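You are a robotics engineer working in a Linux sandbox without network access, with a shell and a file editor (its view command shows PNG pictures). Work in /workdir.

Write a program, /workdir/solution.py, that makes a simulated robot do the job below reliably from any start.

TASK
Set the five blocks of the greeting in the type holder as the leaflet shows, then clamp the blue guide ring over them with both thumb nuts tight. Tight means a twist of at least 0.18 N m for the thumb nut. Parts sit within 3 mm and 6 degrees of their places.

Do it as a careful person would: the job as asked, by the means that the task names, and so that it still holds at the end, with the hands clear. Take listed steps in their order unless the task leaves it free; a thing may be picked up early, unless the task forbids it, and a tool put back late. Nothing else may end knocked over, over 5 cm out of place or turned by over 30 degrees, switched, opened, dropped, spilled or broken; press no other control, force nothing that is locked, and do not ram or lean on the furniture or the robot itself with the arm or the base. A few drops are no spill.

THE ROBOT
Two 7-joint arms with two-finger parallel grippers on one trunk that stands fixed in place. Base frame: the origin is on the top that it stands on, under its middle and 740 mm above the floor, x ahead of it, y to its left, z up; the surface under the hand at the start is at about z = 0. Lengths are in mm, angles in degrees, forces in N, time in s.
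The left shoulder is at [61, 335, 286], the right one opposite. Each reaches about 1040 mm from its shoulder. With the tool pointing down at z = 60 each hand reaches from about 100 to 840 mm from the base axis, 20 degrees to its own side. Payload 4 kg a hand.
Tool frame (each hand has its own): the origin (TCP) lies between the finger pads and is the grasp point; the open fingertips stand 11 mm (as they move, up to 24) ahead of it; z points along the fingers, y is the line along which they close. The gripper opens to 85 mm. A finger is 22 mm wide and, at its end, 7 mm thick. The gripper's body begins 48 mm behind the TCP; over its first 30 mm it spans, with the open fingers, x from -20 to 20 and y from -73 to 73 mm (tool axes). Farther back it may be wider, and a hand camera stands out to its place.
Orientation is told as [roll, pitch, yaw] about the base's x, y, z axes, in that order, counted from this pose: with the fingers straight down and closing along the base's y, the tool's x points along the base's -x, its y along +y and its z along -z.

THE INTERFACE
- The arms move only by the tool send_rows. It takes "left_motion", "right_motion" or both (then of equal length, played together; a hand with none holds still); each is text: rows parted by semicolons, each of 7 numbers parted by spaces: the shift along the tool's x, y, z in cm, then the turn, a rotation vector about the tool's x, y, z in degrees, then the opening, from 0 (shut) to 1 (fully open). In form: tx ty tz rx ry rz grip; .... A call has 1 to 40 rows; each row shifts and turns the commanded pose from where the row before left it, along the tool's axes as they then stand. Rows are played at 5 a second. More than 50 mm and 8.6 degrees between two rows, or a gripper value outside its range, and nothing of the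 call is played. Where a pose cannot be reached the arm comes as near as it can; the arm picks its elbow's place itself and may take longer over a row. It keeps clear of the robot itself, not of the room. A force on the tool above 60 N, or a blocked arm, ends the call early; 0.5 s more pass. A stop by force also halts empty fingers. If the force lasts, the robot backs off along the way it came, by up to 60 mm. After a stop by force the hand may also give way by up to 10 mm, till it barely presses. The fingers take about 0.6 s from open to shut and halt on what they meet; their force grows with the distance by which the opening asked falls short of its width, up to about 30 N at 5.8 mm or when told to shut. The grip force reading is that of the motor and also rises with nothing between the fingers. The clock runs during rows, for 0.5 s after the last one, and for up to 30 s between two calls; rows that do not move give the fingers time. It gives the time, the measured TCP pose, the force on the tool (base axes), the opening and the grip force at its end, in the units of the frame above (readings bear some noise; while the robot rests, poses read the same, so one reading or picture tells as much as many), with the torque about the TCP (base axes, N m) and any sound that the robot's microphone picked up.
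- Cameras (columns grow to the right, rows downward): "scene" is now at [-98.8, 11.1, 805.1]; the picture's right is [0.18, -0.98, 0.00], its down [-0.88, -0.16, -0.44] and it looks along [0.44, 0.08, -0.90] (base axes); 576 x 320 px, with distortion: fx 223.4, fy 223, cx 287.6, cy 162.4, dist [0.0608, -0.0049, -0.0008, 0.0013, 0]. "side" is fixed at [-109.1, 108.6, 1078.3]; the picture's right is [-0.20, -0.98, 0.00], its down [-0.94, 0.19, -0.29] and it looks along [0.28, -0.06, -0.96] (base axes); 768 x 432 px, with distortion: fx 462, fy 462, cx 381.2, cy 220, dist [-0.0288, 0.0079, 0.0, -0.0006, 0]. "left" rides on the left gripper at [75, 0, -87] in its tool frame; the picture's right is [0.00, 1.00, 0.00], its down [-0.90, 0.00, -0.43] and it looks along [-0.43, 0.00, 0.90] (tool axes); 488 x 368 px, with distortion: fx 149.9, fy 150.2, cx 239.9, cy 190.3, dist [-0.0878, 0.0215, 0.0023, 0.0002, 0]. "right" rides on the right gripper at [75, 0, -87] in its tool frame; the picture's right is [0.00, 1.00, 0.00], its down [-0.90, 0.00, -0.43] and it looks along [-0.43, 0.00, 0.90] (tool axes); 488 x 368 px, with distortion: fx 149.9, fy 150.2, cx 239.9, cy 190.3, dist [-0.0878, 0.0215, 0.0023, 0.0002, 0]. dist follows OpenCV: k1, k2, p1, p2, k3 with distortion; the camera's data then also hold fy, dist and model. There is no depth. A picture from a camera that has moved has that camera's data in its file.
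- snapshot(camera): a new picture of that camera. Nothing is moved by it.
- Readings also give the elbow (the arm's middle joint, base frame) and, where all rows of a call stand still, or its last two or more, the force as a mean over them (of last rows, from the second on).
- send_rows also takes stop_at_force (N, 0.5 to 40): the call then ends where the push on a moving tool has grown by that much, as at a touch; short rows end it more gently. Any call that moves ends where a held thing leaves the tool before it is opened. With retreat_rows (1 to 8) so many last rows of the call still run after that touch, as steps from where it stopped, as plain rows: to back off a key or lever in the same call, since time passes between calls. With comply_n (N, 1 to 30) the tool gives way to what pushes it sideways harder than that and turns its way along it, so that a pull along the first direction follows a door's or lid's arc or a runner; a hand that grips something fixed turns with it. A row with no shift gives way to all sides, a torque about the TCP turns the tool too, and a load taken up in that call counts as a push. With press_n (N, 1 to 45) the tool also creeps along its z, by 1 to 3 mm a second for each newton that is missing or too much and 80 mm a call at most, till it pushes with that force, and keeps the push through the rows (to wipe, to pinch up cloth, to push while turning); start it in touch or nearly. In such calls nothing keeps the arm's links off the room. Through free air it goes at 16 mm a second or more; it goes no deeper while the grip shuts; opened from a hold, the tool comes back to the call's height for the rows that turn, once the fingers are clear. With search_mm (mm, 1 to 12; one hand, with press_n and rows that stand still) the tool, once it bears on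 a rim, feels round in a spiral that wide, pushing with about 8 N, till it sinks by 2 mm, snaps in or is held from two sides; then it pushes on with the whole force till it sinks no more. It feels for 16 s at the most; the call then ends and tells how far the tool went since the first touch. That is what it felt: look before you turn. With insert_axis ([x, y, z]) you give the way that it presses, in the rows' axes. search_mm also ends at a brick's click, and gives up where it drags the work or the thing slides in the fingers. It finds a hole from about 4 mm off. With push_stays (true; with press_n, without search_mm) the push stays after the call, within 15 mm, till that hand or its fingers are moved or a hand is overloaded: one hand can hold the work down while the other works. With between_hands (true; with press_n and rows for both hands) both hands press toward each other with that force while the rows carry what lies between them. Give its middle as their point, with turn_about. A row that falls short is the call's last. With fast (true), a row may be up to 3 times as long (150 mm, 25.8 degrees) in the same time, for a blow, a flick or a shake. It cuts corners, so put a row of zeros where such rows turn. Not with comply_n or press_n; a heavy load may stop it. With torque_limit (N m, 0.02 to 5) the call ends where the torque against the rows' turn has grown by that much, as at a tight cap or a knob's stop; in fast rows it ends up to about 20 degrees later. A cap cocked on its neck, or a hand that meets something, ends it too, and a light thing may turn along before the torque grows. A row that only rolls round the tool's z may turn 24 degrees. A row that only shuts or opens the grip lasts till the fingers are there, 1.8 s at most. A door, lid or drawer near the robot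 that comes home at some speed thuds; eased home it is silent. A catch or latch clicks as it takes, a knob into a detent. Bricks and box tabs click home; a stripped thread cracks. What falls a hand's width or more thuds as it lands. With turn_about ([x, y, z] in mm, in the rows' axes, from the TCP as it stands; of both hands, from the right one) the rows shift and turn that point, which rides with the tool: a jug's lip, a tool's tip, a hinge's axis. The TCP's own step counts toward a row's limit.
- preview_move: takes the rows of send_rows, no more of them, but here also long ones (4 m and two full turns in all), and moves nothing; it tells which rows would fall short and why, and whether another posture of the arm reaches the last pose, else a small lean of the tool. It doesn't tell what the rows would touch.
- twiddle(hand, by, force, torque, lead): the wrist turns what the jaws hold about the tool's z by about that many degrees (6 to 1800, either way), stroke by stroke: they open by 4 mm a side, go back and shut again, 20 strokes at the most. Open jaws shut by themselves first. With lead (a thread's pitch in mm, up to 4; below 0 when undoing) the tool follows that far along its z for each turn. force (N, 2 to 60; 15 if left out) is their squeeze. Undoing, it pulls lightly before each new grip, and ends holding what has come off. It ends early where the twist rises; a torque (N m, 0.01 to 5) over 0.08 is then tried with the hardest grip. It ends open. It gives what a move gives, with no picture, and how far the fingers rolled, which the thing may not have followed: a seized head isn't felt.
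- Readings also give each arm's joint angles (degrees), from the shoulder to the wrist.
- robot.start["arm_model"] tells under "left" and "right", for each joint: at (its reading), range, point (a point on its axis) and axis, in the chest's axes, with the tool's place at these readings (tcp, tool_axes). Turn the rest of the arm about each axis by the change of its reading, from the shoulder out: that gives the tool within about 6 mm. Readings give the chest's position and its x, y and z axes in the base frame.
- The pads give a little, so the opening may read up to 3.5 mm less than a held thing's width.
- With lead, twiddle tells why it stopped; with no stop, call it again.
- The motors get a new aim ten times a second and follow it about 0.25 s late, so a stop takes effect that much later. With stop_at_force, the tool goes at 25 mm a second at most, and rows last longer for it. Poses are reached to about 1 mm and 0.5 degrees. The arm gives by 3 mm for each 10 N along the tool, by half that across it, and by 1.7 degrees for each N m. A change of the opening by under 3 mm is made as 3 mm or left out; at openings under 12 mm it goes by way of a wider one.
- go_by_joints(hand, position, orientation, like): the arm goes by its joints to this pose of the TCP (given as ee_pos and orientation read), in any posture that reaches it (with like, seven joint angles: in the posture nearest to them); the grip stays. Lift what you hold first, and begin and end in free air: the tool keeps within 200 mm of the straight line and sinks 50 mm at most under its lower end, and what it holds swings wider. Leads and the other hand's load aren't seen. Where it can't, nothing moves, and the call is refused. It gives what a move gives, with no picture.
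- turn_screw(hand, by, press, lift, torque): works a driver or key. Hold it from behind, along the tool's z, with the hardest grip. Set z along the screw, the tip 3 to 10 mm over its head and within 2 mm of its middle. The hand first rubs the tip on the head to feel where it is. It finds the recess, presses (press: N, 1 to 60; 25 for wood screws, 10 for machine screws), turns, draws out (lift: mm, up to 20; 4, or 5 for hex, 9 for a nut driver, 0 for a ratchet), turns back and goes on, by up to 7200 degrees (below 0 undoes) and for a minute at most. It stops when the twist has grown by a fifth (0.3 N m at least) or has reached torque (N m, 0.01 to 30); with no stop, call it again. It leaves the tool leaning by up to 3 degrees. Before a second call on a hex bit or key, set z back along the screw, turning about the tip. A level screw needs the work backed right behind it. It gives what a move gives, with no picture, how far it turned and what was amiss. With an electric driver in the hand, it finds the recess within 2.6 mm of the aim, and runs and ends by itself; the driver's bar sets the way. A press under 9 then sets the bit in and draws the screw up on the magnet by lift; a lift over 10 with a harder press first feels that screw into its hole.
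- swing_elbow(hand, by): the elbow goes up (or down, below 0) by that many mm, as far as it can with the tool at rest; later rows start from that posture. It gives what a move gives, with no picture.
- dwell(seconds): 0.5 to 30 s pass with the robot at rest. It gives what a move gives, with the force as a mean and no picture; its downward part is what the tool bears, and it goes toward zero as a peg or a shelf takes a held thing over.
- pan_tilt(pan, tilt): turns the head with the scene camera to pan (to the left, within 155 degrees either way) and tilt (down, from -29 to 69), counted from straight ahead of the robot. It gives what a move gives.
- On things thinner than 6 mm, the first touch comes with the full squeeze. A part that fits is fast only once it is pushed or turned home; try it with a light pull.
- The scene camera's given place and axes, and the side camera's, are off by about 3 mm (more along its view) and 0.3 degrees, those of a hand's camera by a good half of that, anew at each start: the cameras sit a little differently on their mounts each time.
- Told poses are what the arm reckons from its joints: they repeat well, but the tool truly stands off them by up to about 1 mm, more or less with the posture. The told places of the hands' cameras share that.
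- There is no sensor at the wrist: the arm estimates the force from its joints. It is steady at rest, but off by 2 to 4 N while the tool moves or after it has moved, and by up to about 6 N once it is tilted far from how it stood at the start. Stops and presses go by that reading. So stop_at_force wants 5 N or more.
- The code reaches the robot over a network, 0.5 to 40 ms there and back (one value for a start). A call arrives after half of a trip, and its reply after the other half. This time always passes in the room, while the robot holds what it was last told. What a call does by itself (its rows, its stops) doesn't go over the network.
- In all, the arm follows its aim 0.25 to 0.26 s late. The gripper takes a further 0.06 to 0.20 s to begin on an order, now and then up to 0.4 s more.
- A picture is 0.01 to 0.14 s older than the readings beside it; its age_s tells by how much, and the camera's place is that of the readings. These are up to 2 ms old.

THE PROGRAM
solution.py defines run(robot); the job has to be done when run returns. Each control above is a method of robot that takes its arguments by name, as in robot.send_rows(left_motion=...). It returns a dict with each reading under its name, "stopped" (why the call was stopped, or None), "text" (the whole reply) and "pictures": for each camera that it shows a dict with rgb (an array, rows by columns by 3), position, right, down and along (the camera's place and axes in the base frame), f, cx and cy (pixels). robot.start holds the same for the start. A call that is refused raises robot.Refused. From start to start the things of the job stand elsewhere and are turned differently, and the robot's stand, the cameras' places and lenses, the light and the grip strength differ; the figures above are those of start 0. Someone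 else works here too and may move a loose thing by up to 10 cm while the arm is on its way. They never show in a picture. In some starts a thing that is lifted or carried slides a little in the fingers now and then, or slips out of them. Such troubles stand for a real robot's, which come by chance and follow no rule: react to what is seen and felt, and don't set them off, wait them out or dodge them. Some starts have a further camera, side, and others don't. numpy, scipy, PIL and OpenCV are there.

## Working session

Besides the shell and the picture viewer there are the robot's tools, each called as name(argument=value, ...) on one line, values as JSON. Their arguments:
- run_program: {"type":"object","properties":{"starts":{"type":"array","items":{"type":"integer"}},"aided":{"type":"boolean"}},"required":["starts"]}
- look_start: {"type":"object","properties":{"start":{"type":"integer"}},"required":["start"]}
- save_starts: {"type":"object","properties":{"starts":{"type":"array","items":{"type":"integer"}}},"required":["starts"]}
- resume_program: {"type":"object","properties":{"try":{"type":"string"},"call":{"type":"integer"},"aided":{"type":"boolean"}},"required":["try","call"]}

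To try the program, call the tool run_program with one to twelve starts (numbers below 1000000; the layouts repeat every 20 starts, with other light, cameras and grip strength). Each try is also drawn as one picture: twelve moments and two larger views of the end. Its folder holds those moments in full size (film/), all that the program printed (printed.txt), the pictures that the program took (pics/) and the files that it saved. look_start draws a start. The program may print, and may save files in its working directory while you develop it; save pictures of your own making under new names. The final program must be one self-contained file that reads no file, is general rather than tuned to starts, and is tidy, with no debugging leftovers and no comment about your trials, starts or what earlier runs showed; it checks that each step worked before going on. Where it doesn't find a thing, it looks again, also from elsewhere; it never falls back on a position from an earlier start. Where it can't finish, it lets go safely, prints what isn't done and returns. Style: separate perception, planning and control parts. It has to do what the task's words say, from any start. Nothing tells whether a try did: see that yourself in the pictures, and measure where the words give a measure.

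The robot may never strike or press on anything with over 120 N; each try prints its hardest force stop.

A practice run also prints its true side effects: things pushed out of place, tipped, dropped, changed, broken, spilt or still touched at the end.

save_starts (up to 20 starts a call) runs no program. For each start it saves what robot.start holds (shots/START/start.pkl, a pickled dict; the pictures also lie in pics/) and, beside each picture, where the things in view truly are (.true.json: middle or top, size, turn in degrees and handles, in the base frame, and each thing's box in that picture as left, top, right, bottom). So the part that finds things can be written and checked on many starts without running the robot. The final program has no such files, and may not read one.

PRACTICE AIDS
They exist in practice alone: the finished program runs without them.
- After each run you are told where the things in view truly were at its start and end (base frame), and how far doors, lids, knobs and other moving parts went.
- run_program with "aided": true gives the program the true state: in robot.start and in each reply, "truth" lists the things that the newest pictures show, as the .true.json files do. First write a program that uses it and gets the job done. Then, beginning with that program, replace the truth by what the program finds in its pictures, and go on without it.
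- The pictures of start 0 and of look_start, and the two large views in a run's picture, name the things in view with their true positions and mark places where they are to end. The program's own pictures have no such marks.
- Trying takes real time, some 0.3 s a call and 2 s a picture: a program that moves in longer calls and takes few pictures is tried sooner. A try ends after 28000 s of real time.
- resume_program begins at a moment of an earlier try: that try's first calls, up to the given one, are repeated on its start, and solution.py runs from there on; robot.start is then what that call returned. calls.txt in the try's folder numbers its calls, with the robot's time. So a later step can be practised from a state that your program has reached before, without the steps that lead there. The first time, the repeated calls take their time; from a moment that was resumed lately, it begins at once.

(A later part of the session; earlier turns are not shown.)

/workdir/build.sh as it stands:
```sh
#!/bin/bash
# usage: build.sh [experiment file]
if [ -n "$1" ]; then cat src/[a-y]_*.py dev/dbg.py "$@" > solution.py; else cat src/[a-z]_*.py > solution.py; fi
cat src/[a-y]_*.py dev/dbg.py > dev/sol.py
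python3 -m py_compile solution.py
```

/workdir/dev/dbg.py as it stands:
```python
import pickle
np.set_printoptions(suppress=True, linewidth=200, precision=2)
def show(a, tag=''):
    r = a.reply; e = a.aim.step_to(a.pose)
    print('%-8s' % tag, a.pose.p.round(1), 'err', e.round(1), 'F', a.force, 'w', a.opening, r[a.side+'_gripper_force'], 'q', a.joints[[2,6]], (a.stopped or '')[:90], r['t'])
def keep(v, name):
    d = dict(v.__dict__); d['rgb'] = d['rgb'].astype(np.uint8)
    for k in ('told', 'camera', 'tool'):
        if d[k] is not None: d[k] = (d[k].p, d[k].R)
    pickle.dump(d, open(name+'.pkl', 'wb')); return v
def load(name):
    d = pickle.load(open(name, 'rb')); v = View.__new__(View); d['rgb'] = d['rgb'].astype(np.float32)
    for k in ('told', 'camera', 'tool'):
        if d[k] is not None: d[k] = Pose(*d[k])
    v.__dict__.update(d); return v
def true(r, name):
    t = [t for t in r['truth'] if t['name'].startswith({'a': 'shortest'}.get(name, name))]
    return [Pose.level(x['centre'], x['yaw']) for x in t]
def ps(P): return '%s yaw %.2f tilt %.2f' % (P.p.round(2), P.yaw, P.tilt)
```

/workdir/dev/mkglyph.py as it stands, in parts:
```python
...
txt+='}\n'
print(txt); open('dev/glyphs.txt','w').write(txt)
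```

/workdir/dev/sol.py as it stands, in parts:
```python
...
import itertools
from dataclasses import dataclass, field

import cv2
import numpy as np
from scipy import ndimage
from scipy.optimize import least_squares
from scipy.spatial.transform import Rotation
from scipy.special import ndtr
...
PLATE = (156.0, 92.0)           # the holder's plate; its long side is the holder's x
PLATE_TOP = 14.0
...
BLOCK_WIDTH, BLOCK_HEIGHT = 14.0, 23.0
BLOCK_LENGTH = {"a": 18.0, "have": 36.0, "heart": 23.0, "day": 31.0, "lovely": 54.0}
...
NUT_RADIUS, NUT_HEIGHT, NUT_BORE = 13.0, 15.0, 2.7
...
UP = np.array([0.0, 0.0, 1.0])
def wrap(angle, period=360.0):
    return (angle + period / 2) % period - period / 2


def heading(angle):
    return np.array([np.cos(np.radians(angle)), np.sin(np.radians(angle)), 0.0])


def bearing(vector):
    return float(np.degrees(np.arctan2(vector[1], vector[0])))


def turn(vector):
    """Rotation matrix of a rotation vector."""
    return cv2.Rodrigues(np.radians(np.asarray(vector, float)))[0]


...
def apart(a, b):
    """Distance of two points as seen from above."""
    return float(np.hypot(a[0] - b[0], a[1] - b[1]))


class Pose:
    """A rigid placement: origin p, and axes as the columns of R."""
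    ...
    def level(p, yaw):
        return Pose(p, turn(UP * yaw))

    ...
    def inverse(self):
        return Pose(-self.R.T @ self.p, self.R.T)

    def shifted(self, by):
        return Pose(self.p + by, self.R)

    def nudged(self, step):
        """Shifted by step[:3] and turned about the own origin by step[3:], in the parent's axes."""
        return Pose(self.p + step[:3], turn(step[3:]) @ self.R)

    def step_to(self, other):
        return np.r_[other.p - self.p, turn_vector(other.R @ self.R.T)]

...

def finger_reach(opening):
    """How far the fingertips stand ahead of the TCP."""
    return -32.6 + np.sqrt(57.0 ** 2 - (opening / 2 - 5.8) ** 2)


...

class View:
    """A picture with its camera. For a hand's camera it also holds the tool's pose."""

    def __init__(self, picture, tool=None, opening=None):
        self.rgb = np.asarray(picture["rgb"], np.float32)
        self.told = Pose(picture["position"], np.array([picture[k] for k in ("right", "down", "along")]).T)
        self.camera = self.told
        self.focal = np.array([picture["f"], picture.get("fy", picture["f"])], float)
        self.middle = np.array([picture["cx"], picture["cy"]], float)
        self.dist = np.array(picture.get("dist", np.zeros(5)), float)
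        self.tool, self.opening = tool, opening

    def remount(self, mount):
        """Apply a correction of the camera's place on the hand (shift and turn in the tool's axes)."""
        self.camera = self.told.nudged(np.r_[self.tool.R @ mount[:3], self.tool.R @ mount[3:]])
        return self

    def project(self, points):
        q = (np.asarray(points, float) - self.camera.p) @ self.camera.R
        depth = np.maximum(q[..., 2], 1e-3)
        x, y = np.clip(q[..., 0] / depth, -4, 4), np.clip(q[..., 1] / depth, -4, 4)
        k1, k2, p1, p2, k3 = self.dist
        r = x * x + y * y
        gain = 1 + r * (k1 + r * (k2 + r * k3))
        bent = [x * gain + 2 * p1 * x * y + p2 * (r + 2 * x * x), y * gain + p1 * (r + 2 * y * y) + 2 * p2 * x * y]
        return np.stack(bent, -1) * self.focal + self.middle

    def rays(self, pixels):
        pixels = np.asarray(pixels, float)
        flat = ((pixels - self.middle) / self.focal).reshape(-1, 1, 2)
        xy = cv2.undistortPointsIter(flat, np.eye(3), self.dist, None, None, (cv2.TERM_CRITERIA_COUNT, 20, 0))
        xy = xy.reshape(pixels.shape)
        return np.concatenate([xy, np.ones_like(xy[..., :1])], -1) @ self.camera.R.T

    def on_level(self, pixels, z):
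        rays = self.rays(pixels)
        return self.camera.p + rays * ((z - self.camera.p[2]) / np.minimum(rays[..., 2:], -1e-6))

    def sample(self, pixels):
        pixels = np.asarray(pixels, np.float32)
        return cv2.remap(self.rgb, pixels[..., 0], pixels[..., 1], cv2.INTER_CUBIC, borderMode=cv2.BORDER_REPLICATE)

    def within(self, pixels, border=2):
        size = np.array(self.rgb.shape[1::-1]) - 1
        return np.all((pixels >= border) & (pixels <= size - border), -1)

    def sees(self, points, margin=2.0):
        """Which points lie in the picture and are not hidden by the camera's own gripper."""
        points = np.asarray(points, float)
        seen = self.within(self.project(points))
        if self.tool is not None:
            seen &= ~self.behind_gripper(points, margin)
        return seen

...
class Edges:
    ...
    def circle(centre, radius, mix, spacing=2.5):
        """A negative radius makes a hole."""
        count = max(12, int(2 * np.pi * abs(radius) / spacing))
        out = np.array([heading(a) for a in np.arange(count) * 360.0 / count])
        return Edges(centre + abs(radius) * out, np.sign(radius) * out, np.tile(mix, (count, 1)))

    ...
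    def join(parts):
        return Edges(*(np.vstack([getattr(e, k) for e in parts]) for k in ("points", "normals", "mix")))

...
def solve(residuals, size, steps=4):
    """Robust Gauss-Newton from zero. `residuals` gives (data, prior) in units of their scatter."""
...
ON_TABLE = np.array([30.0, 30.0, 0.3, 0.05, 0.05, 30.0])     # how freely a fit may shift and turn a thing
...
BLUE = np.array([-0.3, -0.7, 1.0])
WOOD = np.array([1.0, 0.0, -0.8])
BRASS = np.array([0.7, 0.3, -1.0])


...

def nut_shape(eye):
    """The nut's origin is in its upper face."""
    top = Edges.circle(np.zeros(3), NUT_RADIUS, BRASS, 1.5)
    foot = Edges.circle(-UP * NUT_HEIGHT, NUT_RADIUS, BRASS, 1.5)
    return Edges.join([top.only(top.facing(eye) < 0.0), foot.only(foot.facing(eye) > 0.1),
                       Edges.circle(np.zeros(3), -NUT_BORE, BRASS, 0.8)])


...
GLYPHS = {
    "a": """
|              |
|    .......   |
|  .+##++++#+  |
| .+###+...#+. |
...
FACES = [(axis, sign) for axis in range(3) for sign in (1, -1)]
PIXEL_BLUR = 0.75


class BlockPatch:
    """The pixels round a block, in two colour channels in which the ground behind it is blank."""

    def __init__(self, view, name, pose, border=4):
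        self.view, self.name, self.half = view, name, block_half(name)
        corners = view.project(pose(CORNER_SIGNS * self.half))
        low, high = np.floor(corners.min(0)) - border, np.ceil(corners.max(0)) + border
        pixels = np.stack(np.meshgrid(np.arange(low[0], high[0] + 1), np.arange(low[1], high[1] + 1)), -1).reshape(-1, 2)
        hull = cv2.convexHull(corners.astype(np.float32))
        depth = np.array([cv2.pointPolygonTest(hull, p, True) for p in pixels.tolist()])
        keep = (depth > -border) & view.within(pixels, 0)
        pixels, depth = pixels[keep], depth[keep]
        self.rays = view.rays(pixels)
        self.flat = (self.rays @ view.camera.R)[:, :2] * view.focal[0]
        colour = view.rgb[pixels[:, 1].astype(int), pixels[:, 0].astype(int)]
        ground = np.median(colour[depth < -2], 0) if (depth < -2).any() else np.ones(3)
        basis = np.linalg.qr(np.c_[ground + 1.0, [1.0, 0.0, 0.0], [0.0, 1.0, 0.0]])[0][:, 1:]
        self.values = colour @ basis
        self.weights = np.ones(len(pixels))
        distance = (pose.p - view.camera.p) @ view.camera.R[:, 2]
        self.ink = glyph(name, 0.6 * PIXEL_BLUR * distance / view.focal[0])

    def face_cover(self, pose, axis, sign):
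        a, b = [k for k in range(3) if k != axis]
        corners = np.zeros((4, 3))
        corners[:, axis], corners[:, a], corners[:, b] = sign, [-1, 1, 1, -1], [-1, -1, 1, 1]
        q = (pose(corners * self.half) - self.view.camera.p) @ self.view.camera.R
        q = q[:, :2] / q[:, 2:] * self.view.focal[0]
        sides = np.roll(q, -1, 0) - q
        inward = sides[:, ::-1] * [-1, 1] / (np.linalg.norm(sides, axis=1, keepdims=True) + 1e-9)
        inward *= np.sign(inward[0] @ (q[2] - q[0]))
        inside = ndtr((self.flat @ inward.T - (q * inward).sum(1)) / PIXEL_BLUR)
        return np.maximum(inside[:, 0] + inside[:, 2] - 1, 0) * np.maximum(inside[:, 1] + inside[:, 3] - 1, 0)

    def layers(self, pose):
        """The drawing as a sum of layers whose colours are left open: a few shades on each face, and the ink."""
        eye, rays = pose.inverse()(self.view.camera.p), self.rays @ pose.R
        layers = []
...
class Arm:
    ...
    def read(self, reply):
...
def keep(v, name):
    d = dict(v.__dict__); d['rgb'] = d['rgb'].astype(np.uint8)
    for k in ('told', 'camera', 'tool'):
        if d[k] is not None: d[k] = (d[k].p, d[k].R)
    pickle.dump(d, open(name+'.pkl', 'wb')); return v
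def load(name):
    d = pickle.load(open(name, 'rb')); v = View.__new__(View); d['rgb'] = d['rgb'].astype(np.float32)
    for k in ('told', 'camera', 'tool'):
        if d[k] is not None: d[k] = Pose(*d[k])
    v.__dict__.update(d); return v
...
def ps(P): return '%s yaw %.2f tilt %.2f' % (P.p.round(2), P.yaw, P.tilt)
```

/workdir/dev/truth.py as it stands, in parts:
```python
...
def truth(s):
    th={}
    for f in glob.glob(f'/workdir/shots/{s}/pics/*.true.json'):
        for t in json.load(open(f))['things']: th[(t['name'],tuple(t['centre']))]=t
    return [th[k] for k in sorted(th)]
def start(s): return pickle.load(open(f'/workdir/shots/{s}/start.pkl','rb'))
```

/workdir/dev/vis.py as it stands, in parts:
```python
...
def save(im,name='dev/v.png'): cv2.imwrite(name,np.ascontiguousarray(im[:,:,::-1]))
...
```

View /workdir/dev/v.png

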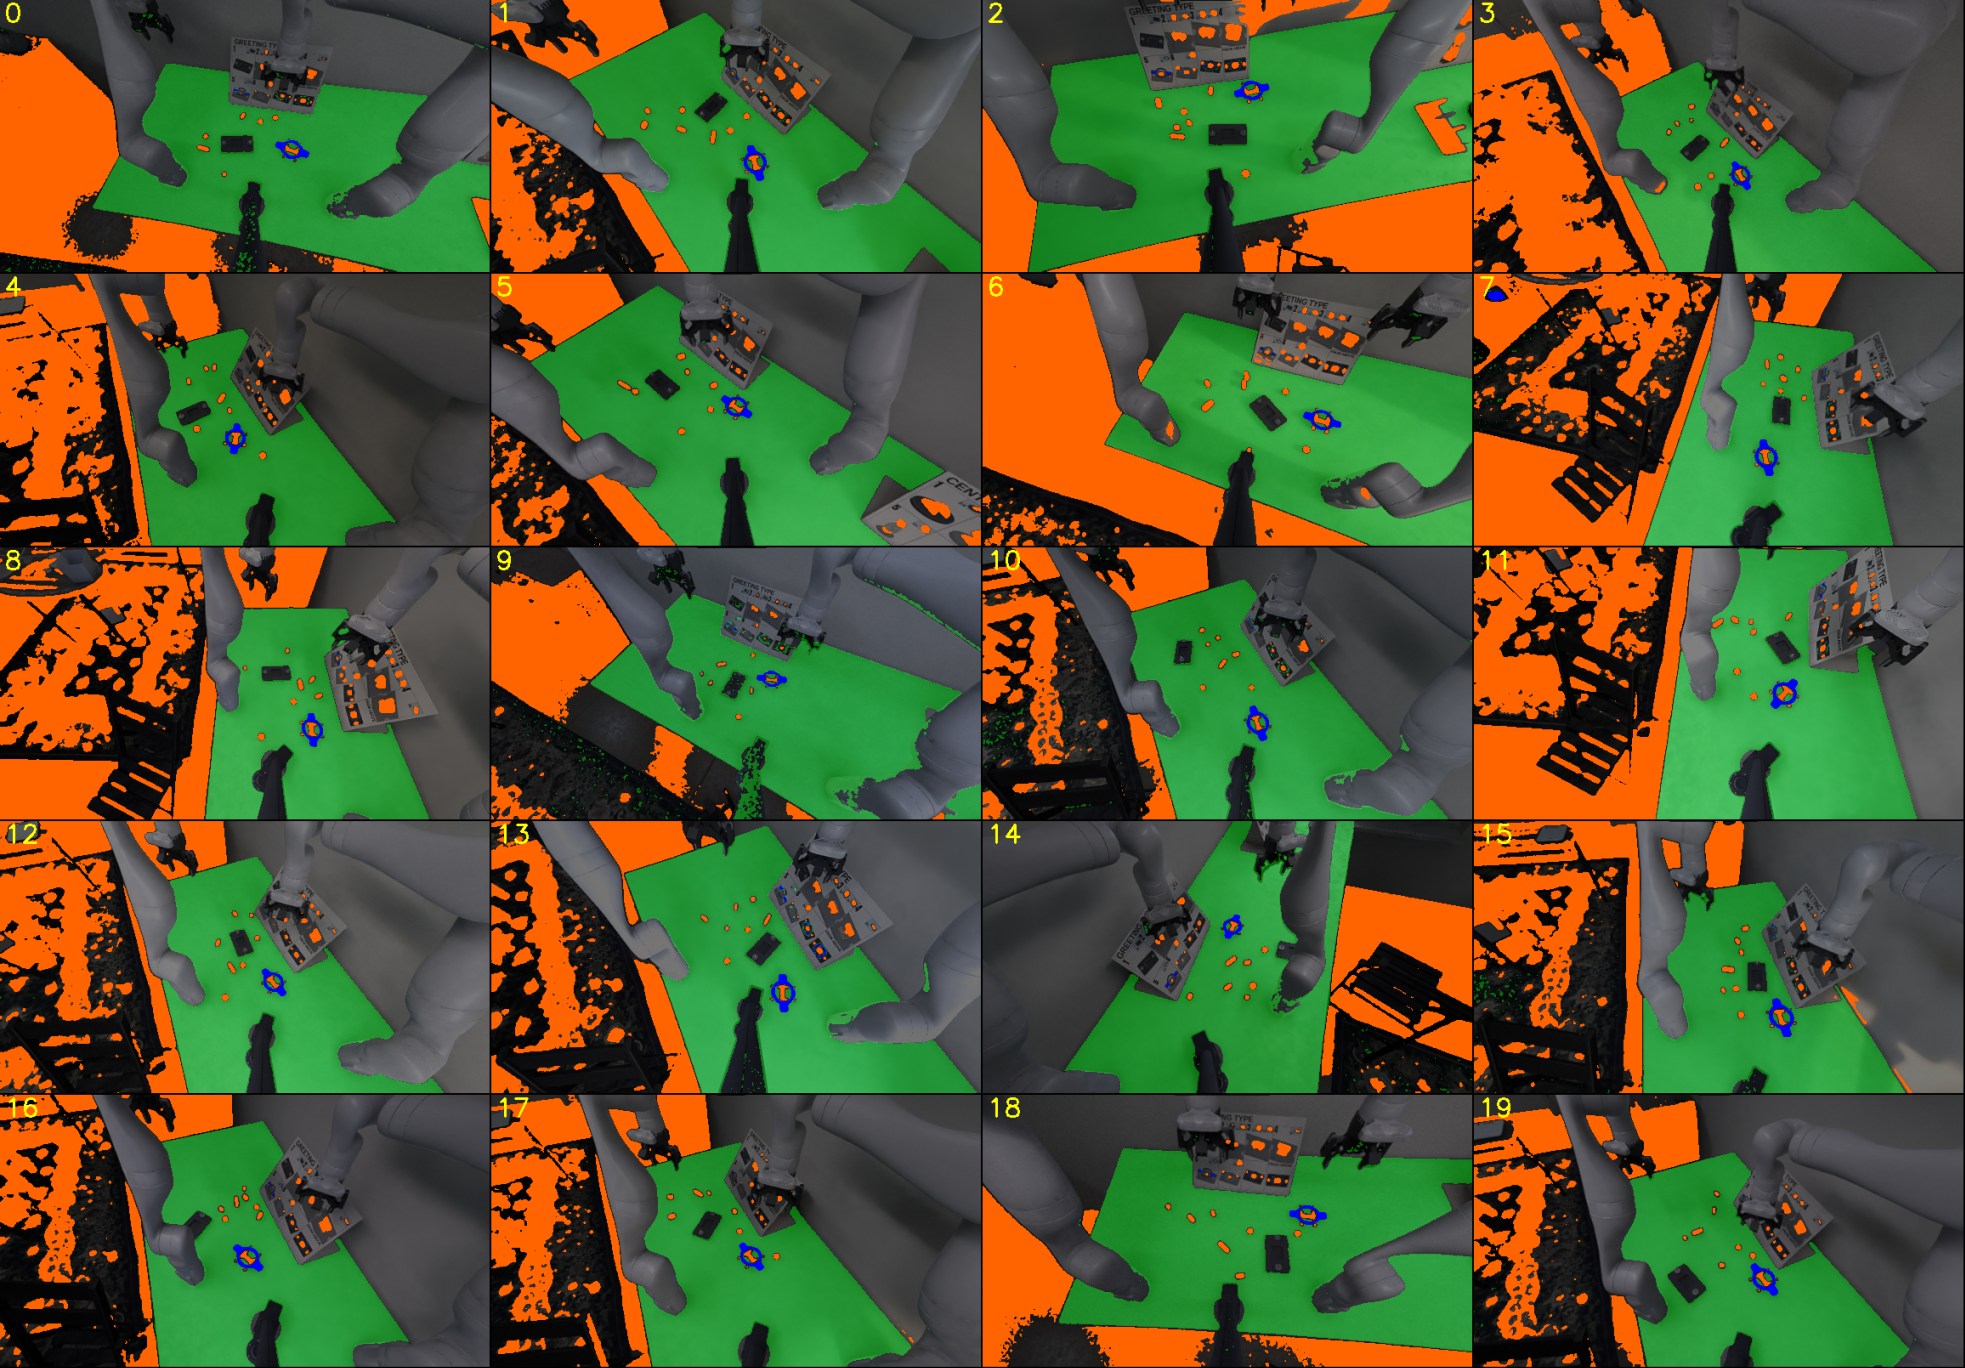

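```bash
cd /workdir; cat > src/d_scene.py <<'EOF'
# ======================================================================================
# Perception: finding things on the table
# ======================================================================================

LEAFLET_WIDTH, LEAFLET_HEIGHT, LEAFLET_LEAN, LEAFLET_DEPTH = 420.0, 265.0, 0.5, 193.0
MAP_LOW, MAP_HIGH = np.array([-120.0, -800.0]), np.array([950.0, 850.0])


def table_map(step):
    """Points of a grid over the table, by x and y."""
    xs, ys = (np.arange(low, high, step) for low, high in zip(MAP_LOW, MAP_HIGH))
    return np.stack([*np.meshgrid(xs, ys, indexing="ij"), np.zeros((len(xs), len(ys)))], -1)


def box_kernel(boxes, yaw, step):
    """A filter over the table map that takes the mean over turned boxes (x from, x to, y from, y to)."""
    reach = int(max(np.hypot(max(-b[0], b[1]), max(-b[2], b[3])) for b in boxes) / step) + 1
    grid = np.stack([*np.meshgrid(*[np.arange(-reach, reach + 1) * step] * 2, indexing="ij")], -1)
    x, y = np.moveaxis(grid @ turn(UP * yaw)[:2, :2], -1, 0)
    inside = sum((x >= b[0]) & (x <= b[1]) & (y >= b[2]) & (y <= b[3]) for b in boxes)
    return (inside / inside.sum()).astype(np.float32)


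def best_places(score_at, yaws, grid, count):
    """The highest peaks of a score over the table map and a list of turns."""
    scores = np.array([score_at(yaw) for yaw in yaws])
    best, which = scores.max(0), scores.argmax(0)
    peaks = np.argwhere(best == ndimage.maximum_filter(best, 7))
    peaks = sorted(map(tuple, peaks), key=lambda at: -best[at])[:count]
    return [(Pose.level(grid[at], yaws[which[at]]), float(best[at])) for at in peaks]


def leaflet_points(xs, heights):
    """Points on the leaflet's face. Its origin is the middle of its foot, and its y points to the wall."""
    return np.array([(x, z * LEAFLET_LEAN, z) for x in xs for z in heights])


def leaflet_score(views, pose):
    """High where the table is seen all round the leaflet's face but never through it, and the face is printed paper."""
    half = LEAFLET_WIDTH / 2
    along = np.linspace(6 - half, half - 6, 22)
    face = np.vstack([leaflet_points(along, (7, 14, 60, 110, 160, 240)), leaflet_points(along[[0, -1]], range(20, 160, 12))])
    foot = np.array([(x, -y, 0) for x in along for y in (5, 12)])
    beside = leaflet_points((-half - 6, -half - 16, half + 6, half + 16), (5, 20, 35, 50, 65, 80))

    def table_at(points):
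        return np.max([view.mask_at("table", pose(points)) for view in views], 0).mean()

    def printed(view):
        paper, ink = (view.mask_at(name, pose(face)).mean() for name in ("paper", "print"))
        return min(paper / 0.3, ink / 0.1, 1.0)

    return table_at(foot) + 0.5 * table_at(beside) - 3 * table_at(face) + 0.7 * max(map(printed, views))


def find_leaflet(views):
    """The leaflet's pose, or None."""
    step, half = 8.0, LEAFLET_WIDTH / 2
    grid = table_map(step)
    table = np.max([view.mask_at("table", grid) for view in views], 0)
    ahead = (grid[..., 0] > 200) & (np.linalg.norm(grid, axis=-1) < 850)

    def score_at(yaw):
        front, back, ends = (cv2.filter2D(table, -1, box_kernel(boxes, yaw, step)) for boxes in (
            [(-half, half, -24, 0)], [(-half, half, 0, 50)], [(-half - 40, -half, 0, 30), (half, half + 40, 0, 30)]))
        return (front + 0.4 * ends - 2 * back) * ahead * (grid @ heading(yaw + 90) > 0)

    found = []
    for pose, _ in best_places(score_at, np.arange(-170.0, -8.0, 3.0), grid, 8):
        score = leaflet_score(views, pose)
        for size in (16, 8, 8, 4, 4, 2, 2):
            for move in (*np.eye(3), *-np.eye(3)):
                tried = pose @ Pose.level((2 * size * move[0], size * move[1], 0), size * move[2] / 4)
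                new = leaflet_score(views, tried)
                if new > score:
                    pose, score = tried, new
        found.append((score, pose))
    score, pose = max(found, key=lambda f: f[0])
    return pose if score > 1.45 else None


def guess_holder(view):
    """Rough poses of dark plates of the holder's size with table round them, the likeliest first."""
    step, (a, b) = 6.0, np.array(PLATE) / 2
    grid = table_map(step) + UP * PLATE_TOP * 0.7
    table, grey = view.mask_at("table", grid), view.mask_at("dark", grid)

    def score_at(yaw):
        inside = cv2.filter2D(grey - table, -1, box_kernel([(-a, a, -b, b)], yaw, step))
        rim = [(-a, a, b, b + 18), (-a, a, -b - 18, -b), (a, a + 18, -b, b), (-a - 18, -a, -b, b)]
        return inside + cv2.filter2D(table - grey, -1, box_kernel(rim, yaw, step))

    return [(pose.shifted(-UP * pose.p[2]), score) for pose, score in best_places(score_at, np.arange(0.0, 180.0, 6.0), grid, 2) if score > 1.0]


@dataclass
class Island:
    """A patch of one colour in a picture."""
    pixels: np.ndarray
    places: np.ndarray      # of its pixels, on a level plane
    area: float             # mm^2
    shore: float            # share of the pixels round it that show the table
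    whole: bool             # neither cut by the picture's border nor by the gripper

    @property
    def centre(self):
        return self.places.mean(0)

    @property
    def radius(self):
        return float(np.linalg.norm(self.places - self.centre, axis=1).max())


def islands(view, colour, z):
    labels, _ = ndimage.label(view.masks[colour] > 0.5, np.ones((3, 3)))
    found = []
    for number, (rows, columns) in enumerate(ndimage.find_objects(labels), 1):
        window = tuple(slice(max(s.start - 5, 0), s.stop + 5) for s in (rows, columns))
        own = labels[window] == number
        if not 3 <= own.sum() <= 20000:
            continue
        corner = np.array([window[1].start, window[0].start])
        pixels = np.argwhere(own)[:, ::-1] + corner
        if view.rays(pixels)[:, 2].max() > -0.35:
            continue
        places = view.on_level(pixels, z)
        steps = view.on_level(pixels.mean(0) + np.array([[0, 0], [1, 0], [0, 1]]), z)
        area = len(pixels) * abs(np.cross(steps[1] - steps[0], steps[2] - steps[0])[2])
        distance = ndimage.distance_transform_edt(~ndimage.binary_fill_holes(own))
        shore = view.masks["table"][window][(distance > 2) & (distance <= 4)]
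        found.append(Island(pixels, places, area, float(shore.mean()) if shore.size else 0.0, bool(view.sees(places, 0.0).all())))
    return found


def guess_ring(view, z):
    """Rough poses of blue patches of the ring's size."""
    poses = []
    for island in islands(view, "blue", z):
        if island.area > 1500 and 45 < island.radius < 110 and island.shore > 0.2:
            spread = island.places[:, :2] - island.centre[:2]
            poses.append(Pose.level(island.centre, bearing(np.linalg.svd(spread, full_matrices=False)[2][0])))
    return poses


def small_things(view):
    """Patches of wood or brass that are of a block's or a nut's size and stand on the table."""
    return [island for island in islands(view, "warm", 12.0)
            if 70 < island.area < 4500 and island.radius < 70 and island.shore > 0.3]
EOF
python3 - <<'EOF'
src=open('/workdir/src/b_view.py').read()
src=src.replace('''        self.rgb = np.asarray(picture["rgb"], np.float32)
''','''        self.rgb = balanced(np.asarray(picture["rgb"], np.float32))
''')
src=src.replace('''class View:
''','''TABLE_COLOUR = np.array([72.0, 100.0, 107.0], np.float32)


def balanced(rgb):
    """The picture with its colours scaled so that the table has its usual colour."""
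    smooth = cv2.GaussianBlur(rgb, (0, 0), 2.0)[::3, ::3].reshape(-1, 3)
    red, green, blue = smooth.T
    table = smooth[(green - red > 0.085 * (green + red + 20)) & (blue < 1.35 * green) & (blue > 0.8 * green)]
    return rgb * (TABLE_COLOUR / np.median(table, 0)) if len(table) > 200 else rgb


class View:
''')
src=src.replace('''    def remount(self''','''    @cached_property
    def masks(self):
        red, green, blue = np.moveaxis(cv2.GaussianBlur(self.rgb, (0, 0), 0.8), -1, 0)
        greenish = green - red > 0.065 * (green + red + 20)
        deep_blue = (blue > 1.28 * green + 3) & (blue > 1.5 * red + 8)
        warm = red - blue > 0.05 * (red + blue + 20)
        grey = ~greenish & ~deep_blue & ~warm
        masks = {"table": greenish & (blue < 1.26 * green) & (blue > red), "blue": deep_blue, "warm": warm,
                 "paper": grey & (green > 105), "dark": grey & (green < 115),
                 "print": ndimage.binary_dilation(warm | deep_blue, iterations=2)}
        return {name: mask.astype(np.float32) for name, mask in masks.items()}

    def mask_at(self, name, points):
        """How much of a colour the picture shows at these points; none outside the picture."""
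        pixels = self.project(points)
        shown = ndimage.map_coordinates(self.masks[name], [pixels[..., 1], pixels[..., 0]], order=1)
        return shown * self.within(pixels, 0)

    def remount(self''')
src=src.replace('''        x, y = np.clip(q[..., 0] / depth, -4, 4), np.clip(q[..., 1] / depth, -4, 4)
        k1, k2, p1, p2, k3 = self.dist
        r = x * x + y * y
''','''        x, y = q[..., 0] / depth, q[..., 1] / depth
        k1, k2, p1, p2, k3 = self.dist
        r = np.minimum(x * x + y * y, 6.0)
''')
open('/workdir/src/b_view.py','w').write(src)
src=open('/workdir/src/a_base.py').read()
src=src.replace("from dataclasses import dataclass, field\n","from dataclasses import dataclass, field\nfrom functools import cached_property\n")
open('/workdir/src/a_base.py','w').write(src)
src=open('/workdir/dev/dbg.py').read()
src=src.replace("d = dict(v.__dict__); d['rgb'] = d['rgb'].astype(np.uint8)","d = dict(v.__dict__); d['rgb'] = d['rgb'].astype(np.float16); d.pop('masks', None)")
src=src.replace("d['rgb'] = d['rgb'].astype(np.float32)","d['rgb'] = balanced(d['rgb'].astype(np.float32))")
open('/workdir/dev/dbg.py','w').write(src)
EOF
./build.sh dev/exp7.py
cat > dev/t6.py <<'EOF'
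from sol import *
from truth import truth, start
import time,sys
for s in range(20):
    S=start(s); T=truth(s); g=lambda n:[Pose.level(t['centre'],t['yaw']) for t in T if n in t['name']]
    Lf=g('leaflet')[0]@Pose([0,-96.5,-133])
    V={c:View(p) for c,p in S['pictures'].items()}
    out='%2d '%s
    for cams in (('scene','left','right'),tuple(V)):
        t=time.time(); vs=[V[c] for c in cams]; P=find_leaflet(vs)
        if P is None: out+=' NONE %.2f'%leaflet_score(vs,Lf)
        else: e=Lf.inverse()@P; out+=' leaf(%5.1f %5.1f %4.1f s%.2f t%.1f)'%(*e.p[:2],e.yaw,leaflet_score(vs,P),time.time()-t)
    H=g('holder')[0]; G=g('guide')[0]
    for c in ('scene','side'):
        out+=' | H '+' '.join('%d/%d s%.2f'%(apart(p.p,H.p),wrap(p.yaw-H.yaw,180),sc) for p,sc in guess_holder(V[c]))
        out+=' R '+' '.join('%d/%d'%(apart(p.p,G.p),wrap(p.yaw-G.yaw,180)) for p in guess_ring(V[c],18))
        sm=g('block')+g('nut'); I=[i for i in small_things(V[c]) if apart(i.centre,G.p)>62]
        out+=' miss %d false %s'%(sum(min([apart(i.centre,p.p) for i in I]+[99])>15 for p in sm),[tuple(i.centre[:2].astype(int).tolist()) for i in I if min(apart(i.centre,p.p) for p in sm)>15])
    print(out)
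EOF
python3 dev/t6.py
```

```text
 0  leaf(  2.4   2.2  1.0 s2.03 t0.5) leaf(  2.4   4.2  2.0 s1.90 t0.5) | H 4/1 s1.72 318/-29 s1.21 R 3/1 miss 1 false [] | H 4/1 s1.84 294/-83 s1.10 R 4/0 miss 0 false []
 1  leaf( -4.1   3.4 -1.0 s2.18 t0.5) leaf( -0.1   1.3 -0.5 s2.19 t0.5) | H 9/-1 s1.76 425/53 s1.17 R 1/0 miss 0 false [(254, 627)] | H 3/-1 s1.86 481/53 s1.19 R 4/0 miss 0 false []
 2  leaf( -0.1   4.4  0.5 s2.16 t0.5) leaf( -0.1   4.4  0.5 s2.13 t0.5) | H 1/-2 s1.75 222/82 s1.18 R 7/0 miss 0 false [] | H 1/-2 s1.82 234/82 s1.19 R 2/0 miss 0 false []
 3  leaf( -3.0  -2.4 -1.0 s2.15 t0.5) leaf(  3.0   3.0  0.0 s2.20 t0.5) | H 5/0 s1.69 314/54 s1.19 R 6/0 miss 0 false [] | H 4/0 s1.84 R 0/0 miss 0 false []
 4  leaf(  6.8  -0.0  1.5 s2.09 t0.5) leaf(  2.7   3.7 -0.5 s2.03 t0.5) | H 3/-2 s1.73 549/52 s1.30 R 8/0 miss 0 false [] | H 9/-2 s1.73 592/46 s1.18 R 4/0 miss 0 false [(-405, -78)]
 5  leaf(  2.5   1.1 -1.0 s2.18 t0.5) leaf(  4.1   2.8 -0.5 s2.15 t0.5) | H 7/-2 s1.74 522/-26 s1.20 R 4/0 miss 0 false [(239, 613)] | H 7/-2 s1.86 R 3/0 miss 0 false []
 6  leaf( -0.6  10.3  1.0 s2.14 t0.5) leaf( -0.6  10.3  1.0 s2.14 t0.5) | H 7/-1 s1.80 255/-37 s1.09 R 10/2 miss 2 false [(320, 582), (421, 115)] | H 7/-1 s1.85 455/29 s1.01 R 7/0 miss 0 false [(-67, -723)]
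 7  leaf(  8.5   2.3  0.0 s2.13 t0.5) leaf(  4.5   4.4 -0.5 s2.04 t0.5) | H 2/3 s1.71 481/-27 s1.12 R 8/0 miss 0 false [] | H 2/3 s1.79 523/-33 s1.03 R 4/0 miss 0 false []
 8  leaf(  4.2   6.0  1.0 s2.15 t0.5) leaf( -3.1   5.9 -1.0 s2.19 t0.5) | H 4/0 s1.75 480/54 s1.16 R 7/-1 miss 0 false [] | H 7/0 s1.86 445/54 s1.02 R 3/0 miss 0 false []
 9  leaf( -1.3   1.5 -0.0 s2.08 t0.5) leaf( -1.0   1.5 -0.0 s2.06 t0.6) | H 7/-2 s1.65 621/-68 s1.20 R 6/0 miss 1 false [] | H 5/-2 s1.75 R 7/1 miss 0 false []
10  leaf(  5.6  -0.6 -1.0 s2.16 t0.5) leaf(  3.3   3.2 -0.5 s2.17 t0.5) | H 2/3 s1.68 638/-15 s1.19 R 6/-1 miss 0 false [(225, 602)] | H 6/3 s1.69 642/-3 s1.09 R 1/0 miss 0 false [(-300, -304)]
11  leaf(  4.4   4.1 -1.0 s2.03 t0.5) leaf(  4.4   4.4 -1.0 s2.04 t0.5) | H 5/-3 s1.78 535/-63 s1.14 R 8/0 miss 0 false [(816, 725), (922, 623)] | H 5/3 s1.74 R 1/0 miss 0 false []
12  leaf( -0.9  10.9 -0.5 s2.15 t0.5) leaf( -0.9  10.9 -0.5 s2.15 t0.5) | H 12/2 s1.72 477/-34 s1.22 R 8/-1 miss 0 false [] | H 2/2 s1.86 R 4/0 miss 0 false []
13  leaf( -6.9   2.4 -1.0 s2.11 t0.5) leaf( -6.9   4.4 -1.0 s2.12 t0.5) | H 5/-2 s1.76 292/28 s1.20 R 3/0 miss 0 false [] | H 5/-2 s1.85 429/-56 s1.03 R 6/0 miss 0 false []
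14  leaf(  6.2   2.5  1.5 s1.99 t0.5) leaf(  2.2   2.4  1.0 s2.01 t0.6) | H 578/-61 s1.27 R 4/1 miss 0 false [] | H 2/-1 s1.85 R  miss 0 false []
15  leaf(  6.8  -0.1  1.5 s2.07 t0.5) leaf( -3.5   5.2 -0.5 s2.05 t0.5) | H 6/1 s1.75 R 3/-1 miss 0 false [(498, -109)] | H 5/1 s1.85 483/-23 s1.09 R 4/0 miss 0 false [(-381, 56)]
16  leaf(  3.1   1.7 -0.5 s2.14 t0.5) leaf(  3.2   5.7 -0.0 s2.12 t0.5) | H 3/1 s1.35 528/19 s1.31 R 4/-1 miss 0 false [] | H 3/1 s1.71 535/37 s1.08 R 5/0 miss 0 false [(-86, 440), (673, 907)]
17  leaf(  2.2   5.0 -0.5 s2.04 t0.5) leaf(  1.9   5.0 -0.5 s1.98 t0.5) | H 3/-3 s1.73 551/15 s1.09 R 8/-1 miss 0 false [(777, 819)] | H 3/-3 s1.72 547/9 s1.22 R 2/0 miss 0 false [(-202, 236), (11, 455), (260, -437), (775, 80)]
18  leaf( -2.3   1.3 -1.5 s2.16 t0.5) leaf( -2.2   2.8 -0.0 s2.04 t0.6) | H 3/0 s1.75 557/66 s1.15 R 6/2 miss 0 false [] | H 9/0 s1.71 573/72 s1.16 R 7/0 miss 0 false []
19  leaf(  3.1   3.0 -0.0 s2.00 t0.5) leaf(  3.1   3.0 -0.0 s2.00 t0.5) | H 9/-2 s1.78 153/-8 s1.12 R 14/-1 miss 0 false [] | H 2/-2 s1.65 324/-68 s1.08 R 3/0 miss 0 false []
```

```bash
cd /workdir; python3 - <<'EOF'
glyphs=open('dev/glyphs.txt').read()
src='''# ======================================================================================
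# Perception: blocks and nuts, by drawing the part and comparing the drawing with the picture
# ======================================================================================

GLYPH_STEP = 0.5
GLYPH_SHADES = " .+#"
'''+glyphs+'''
PIXEL_BLUR = 0.75
FACES = [(axis, sign) for axis in range(3) for sign in (1, -1)]


def glyph(name, blur):
    """Ink cover of a block's face and a little more, blurred by so many mm."""
    rows = GLYPHS[name].strip("\\n").split("\\n")
    ink = np.array([[GLYPH_SHADES.index(c) for c in row.strip("|")] for row in rows], np.float32) / 3
    face = np.array([BLOCK_WIDTH, BLOCK_LENGTH[name]]) / GLYPH_STEP
    margins = [(int(m), int(m)) for m in (face - ink.shape) / 2 + 2]
    return ndimage.gaussian_filter(np.pad(ink, margins), blur / GLYPH_STEP)


def shade_steps(place, count):
    """Weights that blend so many shades along a place that runs from -1 to 1."""
    return np.maximum(1 - np.abs((np.clip(place, -1, 1) + 1) / 2 * (count - 1) - np.arange(count)[:, None]), 0)


class Patch:
    """The pixels round a part, in two colour channels in which the ground behind it is blank.
    On a mixed ground, what lies just outside the part's outline is taken to go on behind it."""

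    def __init__(self, view, kind, pose, mixed=False, border=4):
        self.view, self.kind = view, kind
        outline = view.project(pose(corners(kind)))
        size = np.array(view.rgb.shape[1::-1]) - 1
        low = np.clip(np.floor(outline.min(0)) - border, 0, size).astype(int)
        high = np.clip(np.ceil(outline.max(0)) + border, 0, size).astype(int)
        pixels = np.mgrid[low[0]:high[0] + 1, low[1]:high[1] + 1].reshape(2, -1).T
        sides = ConvexHull(outline).equations
        outside = (pixels @ sides[:, :2].T + sides[:, 2]).max(1)
        pixels, outside = pixels[outside < border], outside[outside < border]
        self.usable = (outside < 0).sum() > 40 and (outside > 2.2).sum() > 10
        if not self.usable:
            return
        self.rays = view.rays(pixels)
        self.flat = (self.rays @ view.camera.R)[:, :2] * view.focal[0]
        colour = view.rgb[pixels[:, 1], pixels[:, 0]]
        ground = np.flatnonzero(outside > 2.2)
        blank = np.median(colour[ground], 0) + 1.0
        self.values = colour @ np.linalg.qr(np.c_[blank, [1.0, 0.0, 0.0], [0.0, 1.0, 0.0]])[0][:, 1:]
        self.behind = self.values[ground[cKDTree(pixels[ground]).query(pixels)[1]]] * mixed
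        self.strength = np.sqrt((self.values[outside < 0] ** 2).mean())
        self.pixel_size = (pose.p - view.camera.p) @ view.camera.R[:, 2] / view.focal[0]
        if kind in BLOCK_LENGTH:
            self.ink = glyph(kind, 0.6 * PIXEL_BLUR * self.pixel_size)

    def flatten(self, points):
        q = (points - self.view.camera.p) @ self.view.camera.R
        return q[:, :2] / q[:, 2:] * self.view.focal[0]

    def cover(self, outline):
        """How much of each pixel a convex outline covers."""
        q = self.flatten(outline)
        sides = np.roll(q, -1, 0) - q
        inward = sides[:, ::-1] * [-1, 1] / (np.linalg.norm(sides, axis=1, keepdims=True) + 1e-9)
        inward *= np.sign(inward[0] @ (q.mean(0) - q[0]))
        inside = (self.flat @ inward.T - (q * inward).sum(1)) / PIXEL_BLUR
        if len(q) > 4:
            return ndtr(inside.min(1))
        inside = ndtr(inside)
        return np.maximum(inside[:, 0] + inside[:, 2] - 1, 0) * np.maximum(inside[:, 1] + inside[:, 3] - 1, 0)

    def draw_block(self, pose):
        """Layers whose colours are left open: a few shades on each face, and the marks on top of them."""
        half = half_size(self.kind)
        eye, rays = pose.inverse()(self.view.camera.p), self.rays @ pose.R
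        faces, marks = [], []
        for axis, sign in FACES:
            if sign * eye[axis] <= half[axis]:
                continue
            face = np.insert(np.array([(-1.0, -1.0), (1.0, -1.0), (1.0, 1.0), (-1.0, 1.0)]), axis, sign, 1)
            cover = self.cover(pose(face * half))
            towards = np.minimum(sign * rays[:, axis], -1e-3) * sign
            spot = eye + rays * ((sign * half[axis] - eye[axis]) / towards)[:, None]
            along, printed = (2 if axis == 0 else 0), (axis, sign) == (2, 1)
            faces += list(cover * shade_steps(spot[:, along] / half[along], 3 if printed else 2))
            if printed:
                middle = (np.array(self.ink.shape) - 1) / 2
                at = [middle[0] - spot[:, 1] / GLYPH_STEP, middle[1] + spot[:, 0] / GLYPH_STEP]
                marks.append(cover * ndimage.map_coordinates(self.ink, at, order=1))
        return faces, marks

    def draw_nut(self, pose):
        eye = pose.inverse()(self.view.camera.p)
        up = UP * np.copysign(NUT_HEIGHT / 2, eye[2])
        rim = np.array([heading(bearing(eye) + a) for a in np.arange(-90, 270, 10)])
        reach = np.degrees(np.arccos(min(NUT_RADIUS / max(np.hypot(*eye[:2]), 1e-6), 1.0)))
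        near = np.array([heading(bearing(eye) + a) for a in np.linspace(-1, 1, 15) * max(reach, 1.0)])
        far = np.array([heading(bearing(eye) + 180 + a) for a in np.linspace(-1, 1, 23) * (180 - max(reach, 2.0))])
        top = self.cover(pose(NUT_RADIUS * rim + up))
        whole = self.cover(pose(np.vstack([NUT_RADIUS * near - up, NUT_RADIUS * far + up]))) if reach > 3 else top
        middle, *ends = self.flatten(pose(np.array([up, up + NUT_RADIUS * rim[0], up + NUT_RADIUS * rim[9]])))
        across, along = np.linalg.lstsq(np.transpose(ends - middle), (self.flat - middle).T, rcond=None)[0]
        faces = [*(top * shade_steps(along, 2)), *(np.maximum(whole - top, 0) * shade_steps(across, 4))]
        return faces, [top * np.clip(across, -1, 1), self.cover(pose(NUT_BORE * rim[::2] + up))]

    def residuals(self, pose):
        faces, marks = self.draw_nut(pose) if self.kind == "nut" else self.draw_block(pose)
        layers = np.array(faces + marks).T
        values = self.values - self.behind * (1 - np.sum(faces, 0))[:, None]
        colours = np.linalg.solve(layers.T @ layers + 1e-2 * np.eye(layers.shape[1]), layers.T @ values)
        return values - layers @ colours

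    def misfit(self, pose):
        """What the drawing leaves unexplained, as a share of what is there."""
        return float(np.sqrt((self.residuals(pose) ** 2).mean()) / max(self.strength, 1.0))


def fit_part(view, kind, pose, freedom=ON_TABLE, mixed=(False, True), axes=np.eye(3)):
    """Refine the pose of a block or nut, with `freedom` along the given axes. Gives the pose and the misfit."""
    start, axes = pose, np.kron(np.eye(2), axes)
    for ground in mixed:
        patch = Patch(view, kind, pose, ground)
        if not patch.usable:
            return pose, 1.0
        scatter = 0.12 * patch.strength + 2.0
        pose = pose.nudged(solve(lambda x: (patch.residuals(pose.nudged(x)).ravel() / scatter,
                                            start.step_to(pose.nudged(x)) @ axes / freedom), 6))
    return pose, patch.misfit(pose)


def glyph_guesses(view, centre, radius):
    """(likeness, name, pose) of upright blocks near a point of the plane of their faces, the best first."""
    line = np.arange(-int(radius + 24), int(radius + 24) + 1.0)
    square = np.stack([*np.meshgrid(line, -line), np.zeros((len(line), len(line)))], -1)
    pixels = view.project(centre + square)
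    red, green, _ = np.moveaxis(view.sample(pixels), -1, 0)
    redness = np.maximum((red - green) / (red + green + 20), 0.05).astype(np.float32)
    redness += np.random.default_rng(0).normal(0, 0.01, redness.shape).astype(np.float32)
    blur = 0.8 * np.linalg.norm(centre - view.camera.p) / view.focal[0]
    inks = {name: cv2.resize(glyph(name, blur), None, fx=GLYPH_STEP, fy=GLYPH_STEP, interpolation=cv2.INTER_AREA) for name in GLYPHS}
    best, middle = {}, (len(line) - 1) / 2
    for yaw in np.arange(0.0, 180.0, 7.5):
        turned = cv2.warpAffine(redness, cv2.getRotationMatrix2D((middle, middle), -yaw, 1.0), redness.shape, borderMode=cv2.BORDER_REFLECT)
        for name, ink in inks.items():
            for flip in (0, 2):
                likeness = cv2.matchTemplate(turned, np.rot90(ink, flip).copy(), cv2.TM_CCOEFF_NORMED)
                rows, columns = np.indices(likeness.shape) + (np.array(ink.shape)[:, None, None] - 1) / 2 - middle
                at = np.unravel_index(np.argmax(likeness - (np.hypot(rows, columns) > radius)), likeness.shape)
                if likeness[at] > best.get(name, (0.0,))[0]:
                    place = centre + turn(UP * yaw) @ [columns[at], -rows[at], -BLOCK_HEIGHT / 2]
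                    best[name] = (float(likeness[at]), name, Pose.level(place, yaw + 90 * flip))
    return sorted(best.values(), key=lambda guess: -guess[0])
'''
open('src/c_block.py','w').write(src)
a=open('src/a_base.py').read()
a=a.replace("from scipy.optimize import least_squares\n","from scipy.spatial import ConvexHull, cKDTree\n")
a=a.replace('''def finger_reach(''','''def half_size(kind):
    """Half the extent of a block or nut. Their origins are in their middles; a block's x is its length, its z the printed face."""
    if kind == "nut":
        return np.array([NUT_RADIUS, NUT_RADIUS, NUT_HEIGHT / 2])
    return np.array([BLOCK_LENGTH[kind], BLOCK_WIDTH, BLOCK_HEIGHT]) / 2


def corners(kind):
    """Points whose hull is the outline of a block or nut."""
    if kind == "nut":
        return np.array([heading(a) + UP * s for a in range(0, 360, 20) for s in (1, -1)]) * half_size(kind)
    return np.array(list(itertools.product((-1.0, 1.0), repeat=3))) * half_size(kind)


def finger_reach(''')
open('src/a_base.py','w').write(a)
b=open('src/b_view.py').read()
b=b[:b.index('def nut_shape')].replace("WOOD = np.array([1.0, 0.0, -0.8])\nBRASS = np.array([0.7, 0.3, -1.0])\n","")
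open('src/b_view.py','w').write(b)
EOF
./build.sh dev/exp7.py
cat > dev/t2.py <<'EOF'
from sol import *
from vis import save, up, grid
import time
T={'day':([405,109],158),'heart':([263,259],-33),'lovely':([202,253],-97),'a':([102,133],146),'have':([85,12],116)}
for nm,(c,yaw) in T.items():
    for k in range(3):
        v=load(f'runs/007_start0/gl_{nm}{k}.pkl'); t=time.time()
        G=glyph_guesses(v,np.r_[c,23.],15); t1=time.time()-t
        P,m=fit_part(v,G[0][1],G[0][2]); Q,m2=fit_part(v,G[0][1],P@Pose.level((0,0,0),180))
        print(nm,[(g[1],round(g[0],2)) for g in G[:3]],ps(P),'%.3f %.3f'%(m,m2),'%.2f %.2f'%(t1,time.time()-t))
ims=[]
for f,c in (('nut_top',[425,-51,7.5]),('nut_pre',[425,-51,7.5]),('nut_shut',[425,-51,7.5]),('gl_day0',[391,19,7.5]),('gl_day1',[391,19,7.5])):
    v=load(f'runs/007_start0/{f}.pkl'); P,m=fit_part(v,'nut',Pose(c),mixed=(False,False,True)); print(f,ps(P),m)
    u=v.project(P.p).astype(int); im=np.ascontiguousarray(up(np.clip(v.rgb[max(0,u[1]-30):u[1]+30,u[0]-30:u[0]+30],0,255).astype(np.uint8),6))
    for q in v.project(P(np.vstack([corners('nut'),[[2.7*np.cos(a),2.7*np.sin(a),7.5] for a in range(6)]]))): cv2.circle(im,tuple(((q-[u[0]-30,max(0,u[1]-30)]+.5)*6).astype(int)),1,(255,0,0),-1)
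    ims.append(im)
save(grid(ims,5))
EOF
python3 dev/t2.py
```

```text
day [('day', 0.96), ('heart', 0.74), ('have', 0.71)] [404.23 109.42  11.24] yaw 158.30 tilt 0.01 0.056 0.084 0.03 0.12
day [('day', 0.93), ('have', 0.73), ('heart', 0.71)] [404.44 109.59  11.86] yaw 158.32 tilt 0.01 0.049 0.086 0.03 0.09
day [('day', 0.96), ('heart', 0.74), ('have', 0.72)] [404.43 109.78  11.63] yaw 158.04 tilt 0.04 0.050 0.085 0.02 0.10
heart [('heart', 0.97), ('a', 0.76), ('day', 0.63)] [263.06 260.65  11.93] yaw -32.90 tilt 0.06 0.057 0.102 0.02 0.10
heart [('heart', 0.98), ('a', 0.74), ('day', 0.63)] [262.92 260.11  11.57] yaw -32.80 tilt 0.03 0.051 0.098 0.03 0.09
heart [('heart', 0.98), ('a', 0.75), ('day', 0.63)] [262.99 260.01  11.64] yaw -33.08 tilt 0.00 0.054 0.098 0.02 0.07
lovely [('lovely', 0.93), ('heart', 0.76), ('day', 0.7)] [202.08 254.62  12.12] yaw -97.65 tilt 0.06 0.058 0.091 0.03 0.10
lovely [('lovely', 0.9), ('heart', 0.74), ('day', 0.67)] [201.99 254.    11.54] yaw -97.57 tilt 0.03 0.057 0.088 0.03 0.08
lovely [('lovely', 0.89), ('heart', 0.73), ('day', 0.69)] [201.97 254.    11.52] yaw -97.50 tilt 0.02 0.056 0.089 0.03 0.09
a [('a', 0.95), ('heart', 0.67), ('day', 0.49)] [101.47 133.99  12.09] yaw 146.37 tilt 0.03 0.055 0.069 0.02 0.09
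a [('a', 0.95), ('heart', 0.72), ('day', 0.53)] [101.51 133.44  11.73] yaw 146.59 tilt 0.02 0.043 0.062 0.02 0.09
a [('a', 0.95), ('heart', 0.71), ('day', 0.52)] [101.37 133.34  11.96] yaw 146.41 tilt 0.00 0.046 0.062 0.02 0.06
have [('have', 0.93), ('heart', 0.74), ('lovely', 0.71)] [84.27 13.15 11.2 ] yaw 115.75 tilt 0.00 0.070 0.105 0.02 0.07
have [('have', 0.93), ('heart', 0.71), ('a', 0.7)] [84.24 13.14 11.06] yaw 115.77 tilt 0.01 0.075 0.103 0.02 0.07
have [('have', 0.92), ('heart', 0.76), ('a', 0.71)] [84.28 13.   10.9 ] yaw 115.96 tilt 0.00 0.074 0.105 0.02 0.08
nut_top [422.71 -49.98   8.37] yaw -0.06 tilt 0.05 0.09669708442541838
nut_pre [423.07 -50.19   7.5 ] yaw -0.04 tilt 0.10 0.11928493324485102
nut_shut [424.23 -49.36   6.38] yaw 0.00 tilt 0.09 0.16194652951646007
gl_day0 [391.03  24.05   7.69] yaw -0.00 tilt 0.00 0.6905047677604844
gl_day1 [391.05  26.22   7.59] yaw 0.00 tilt 0.00 0.5768964847720044
```

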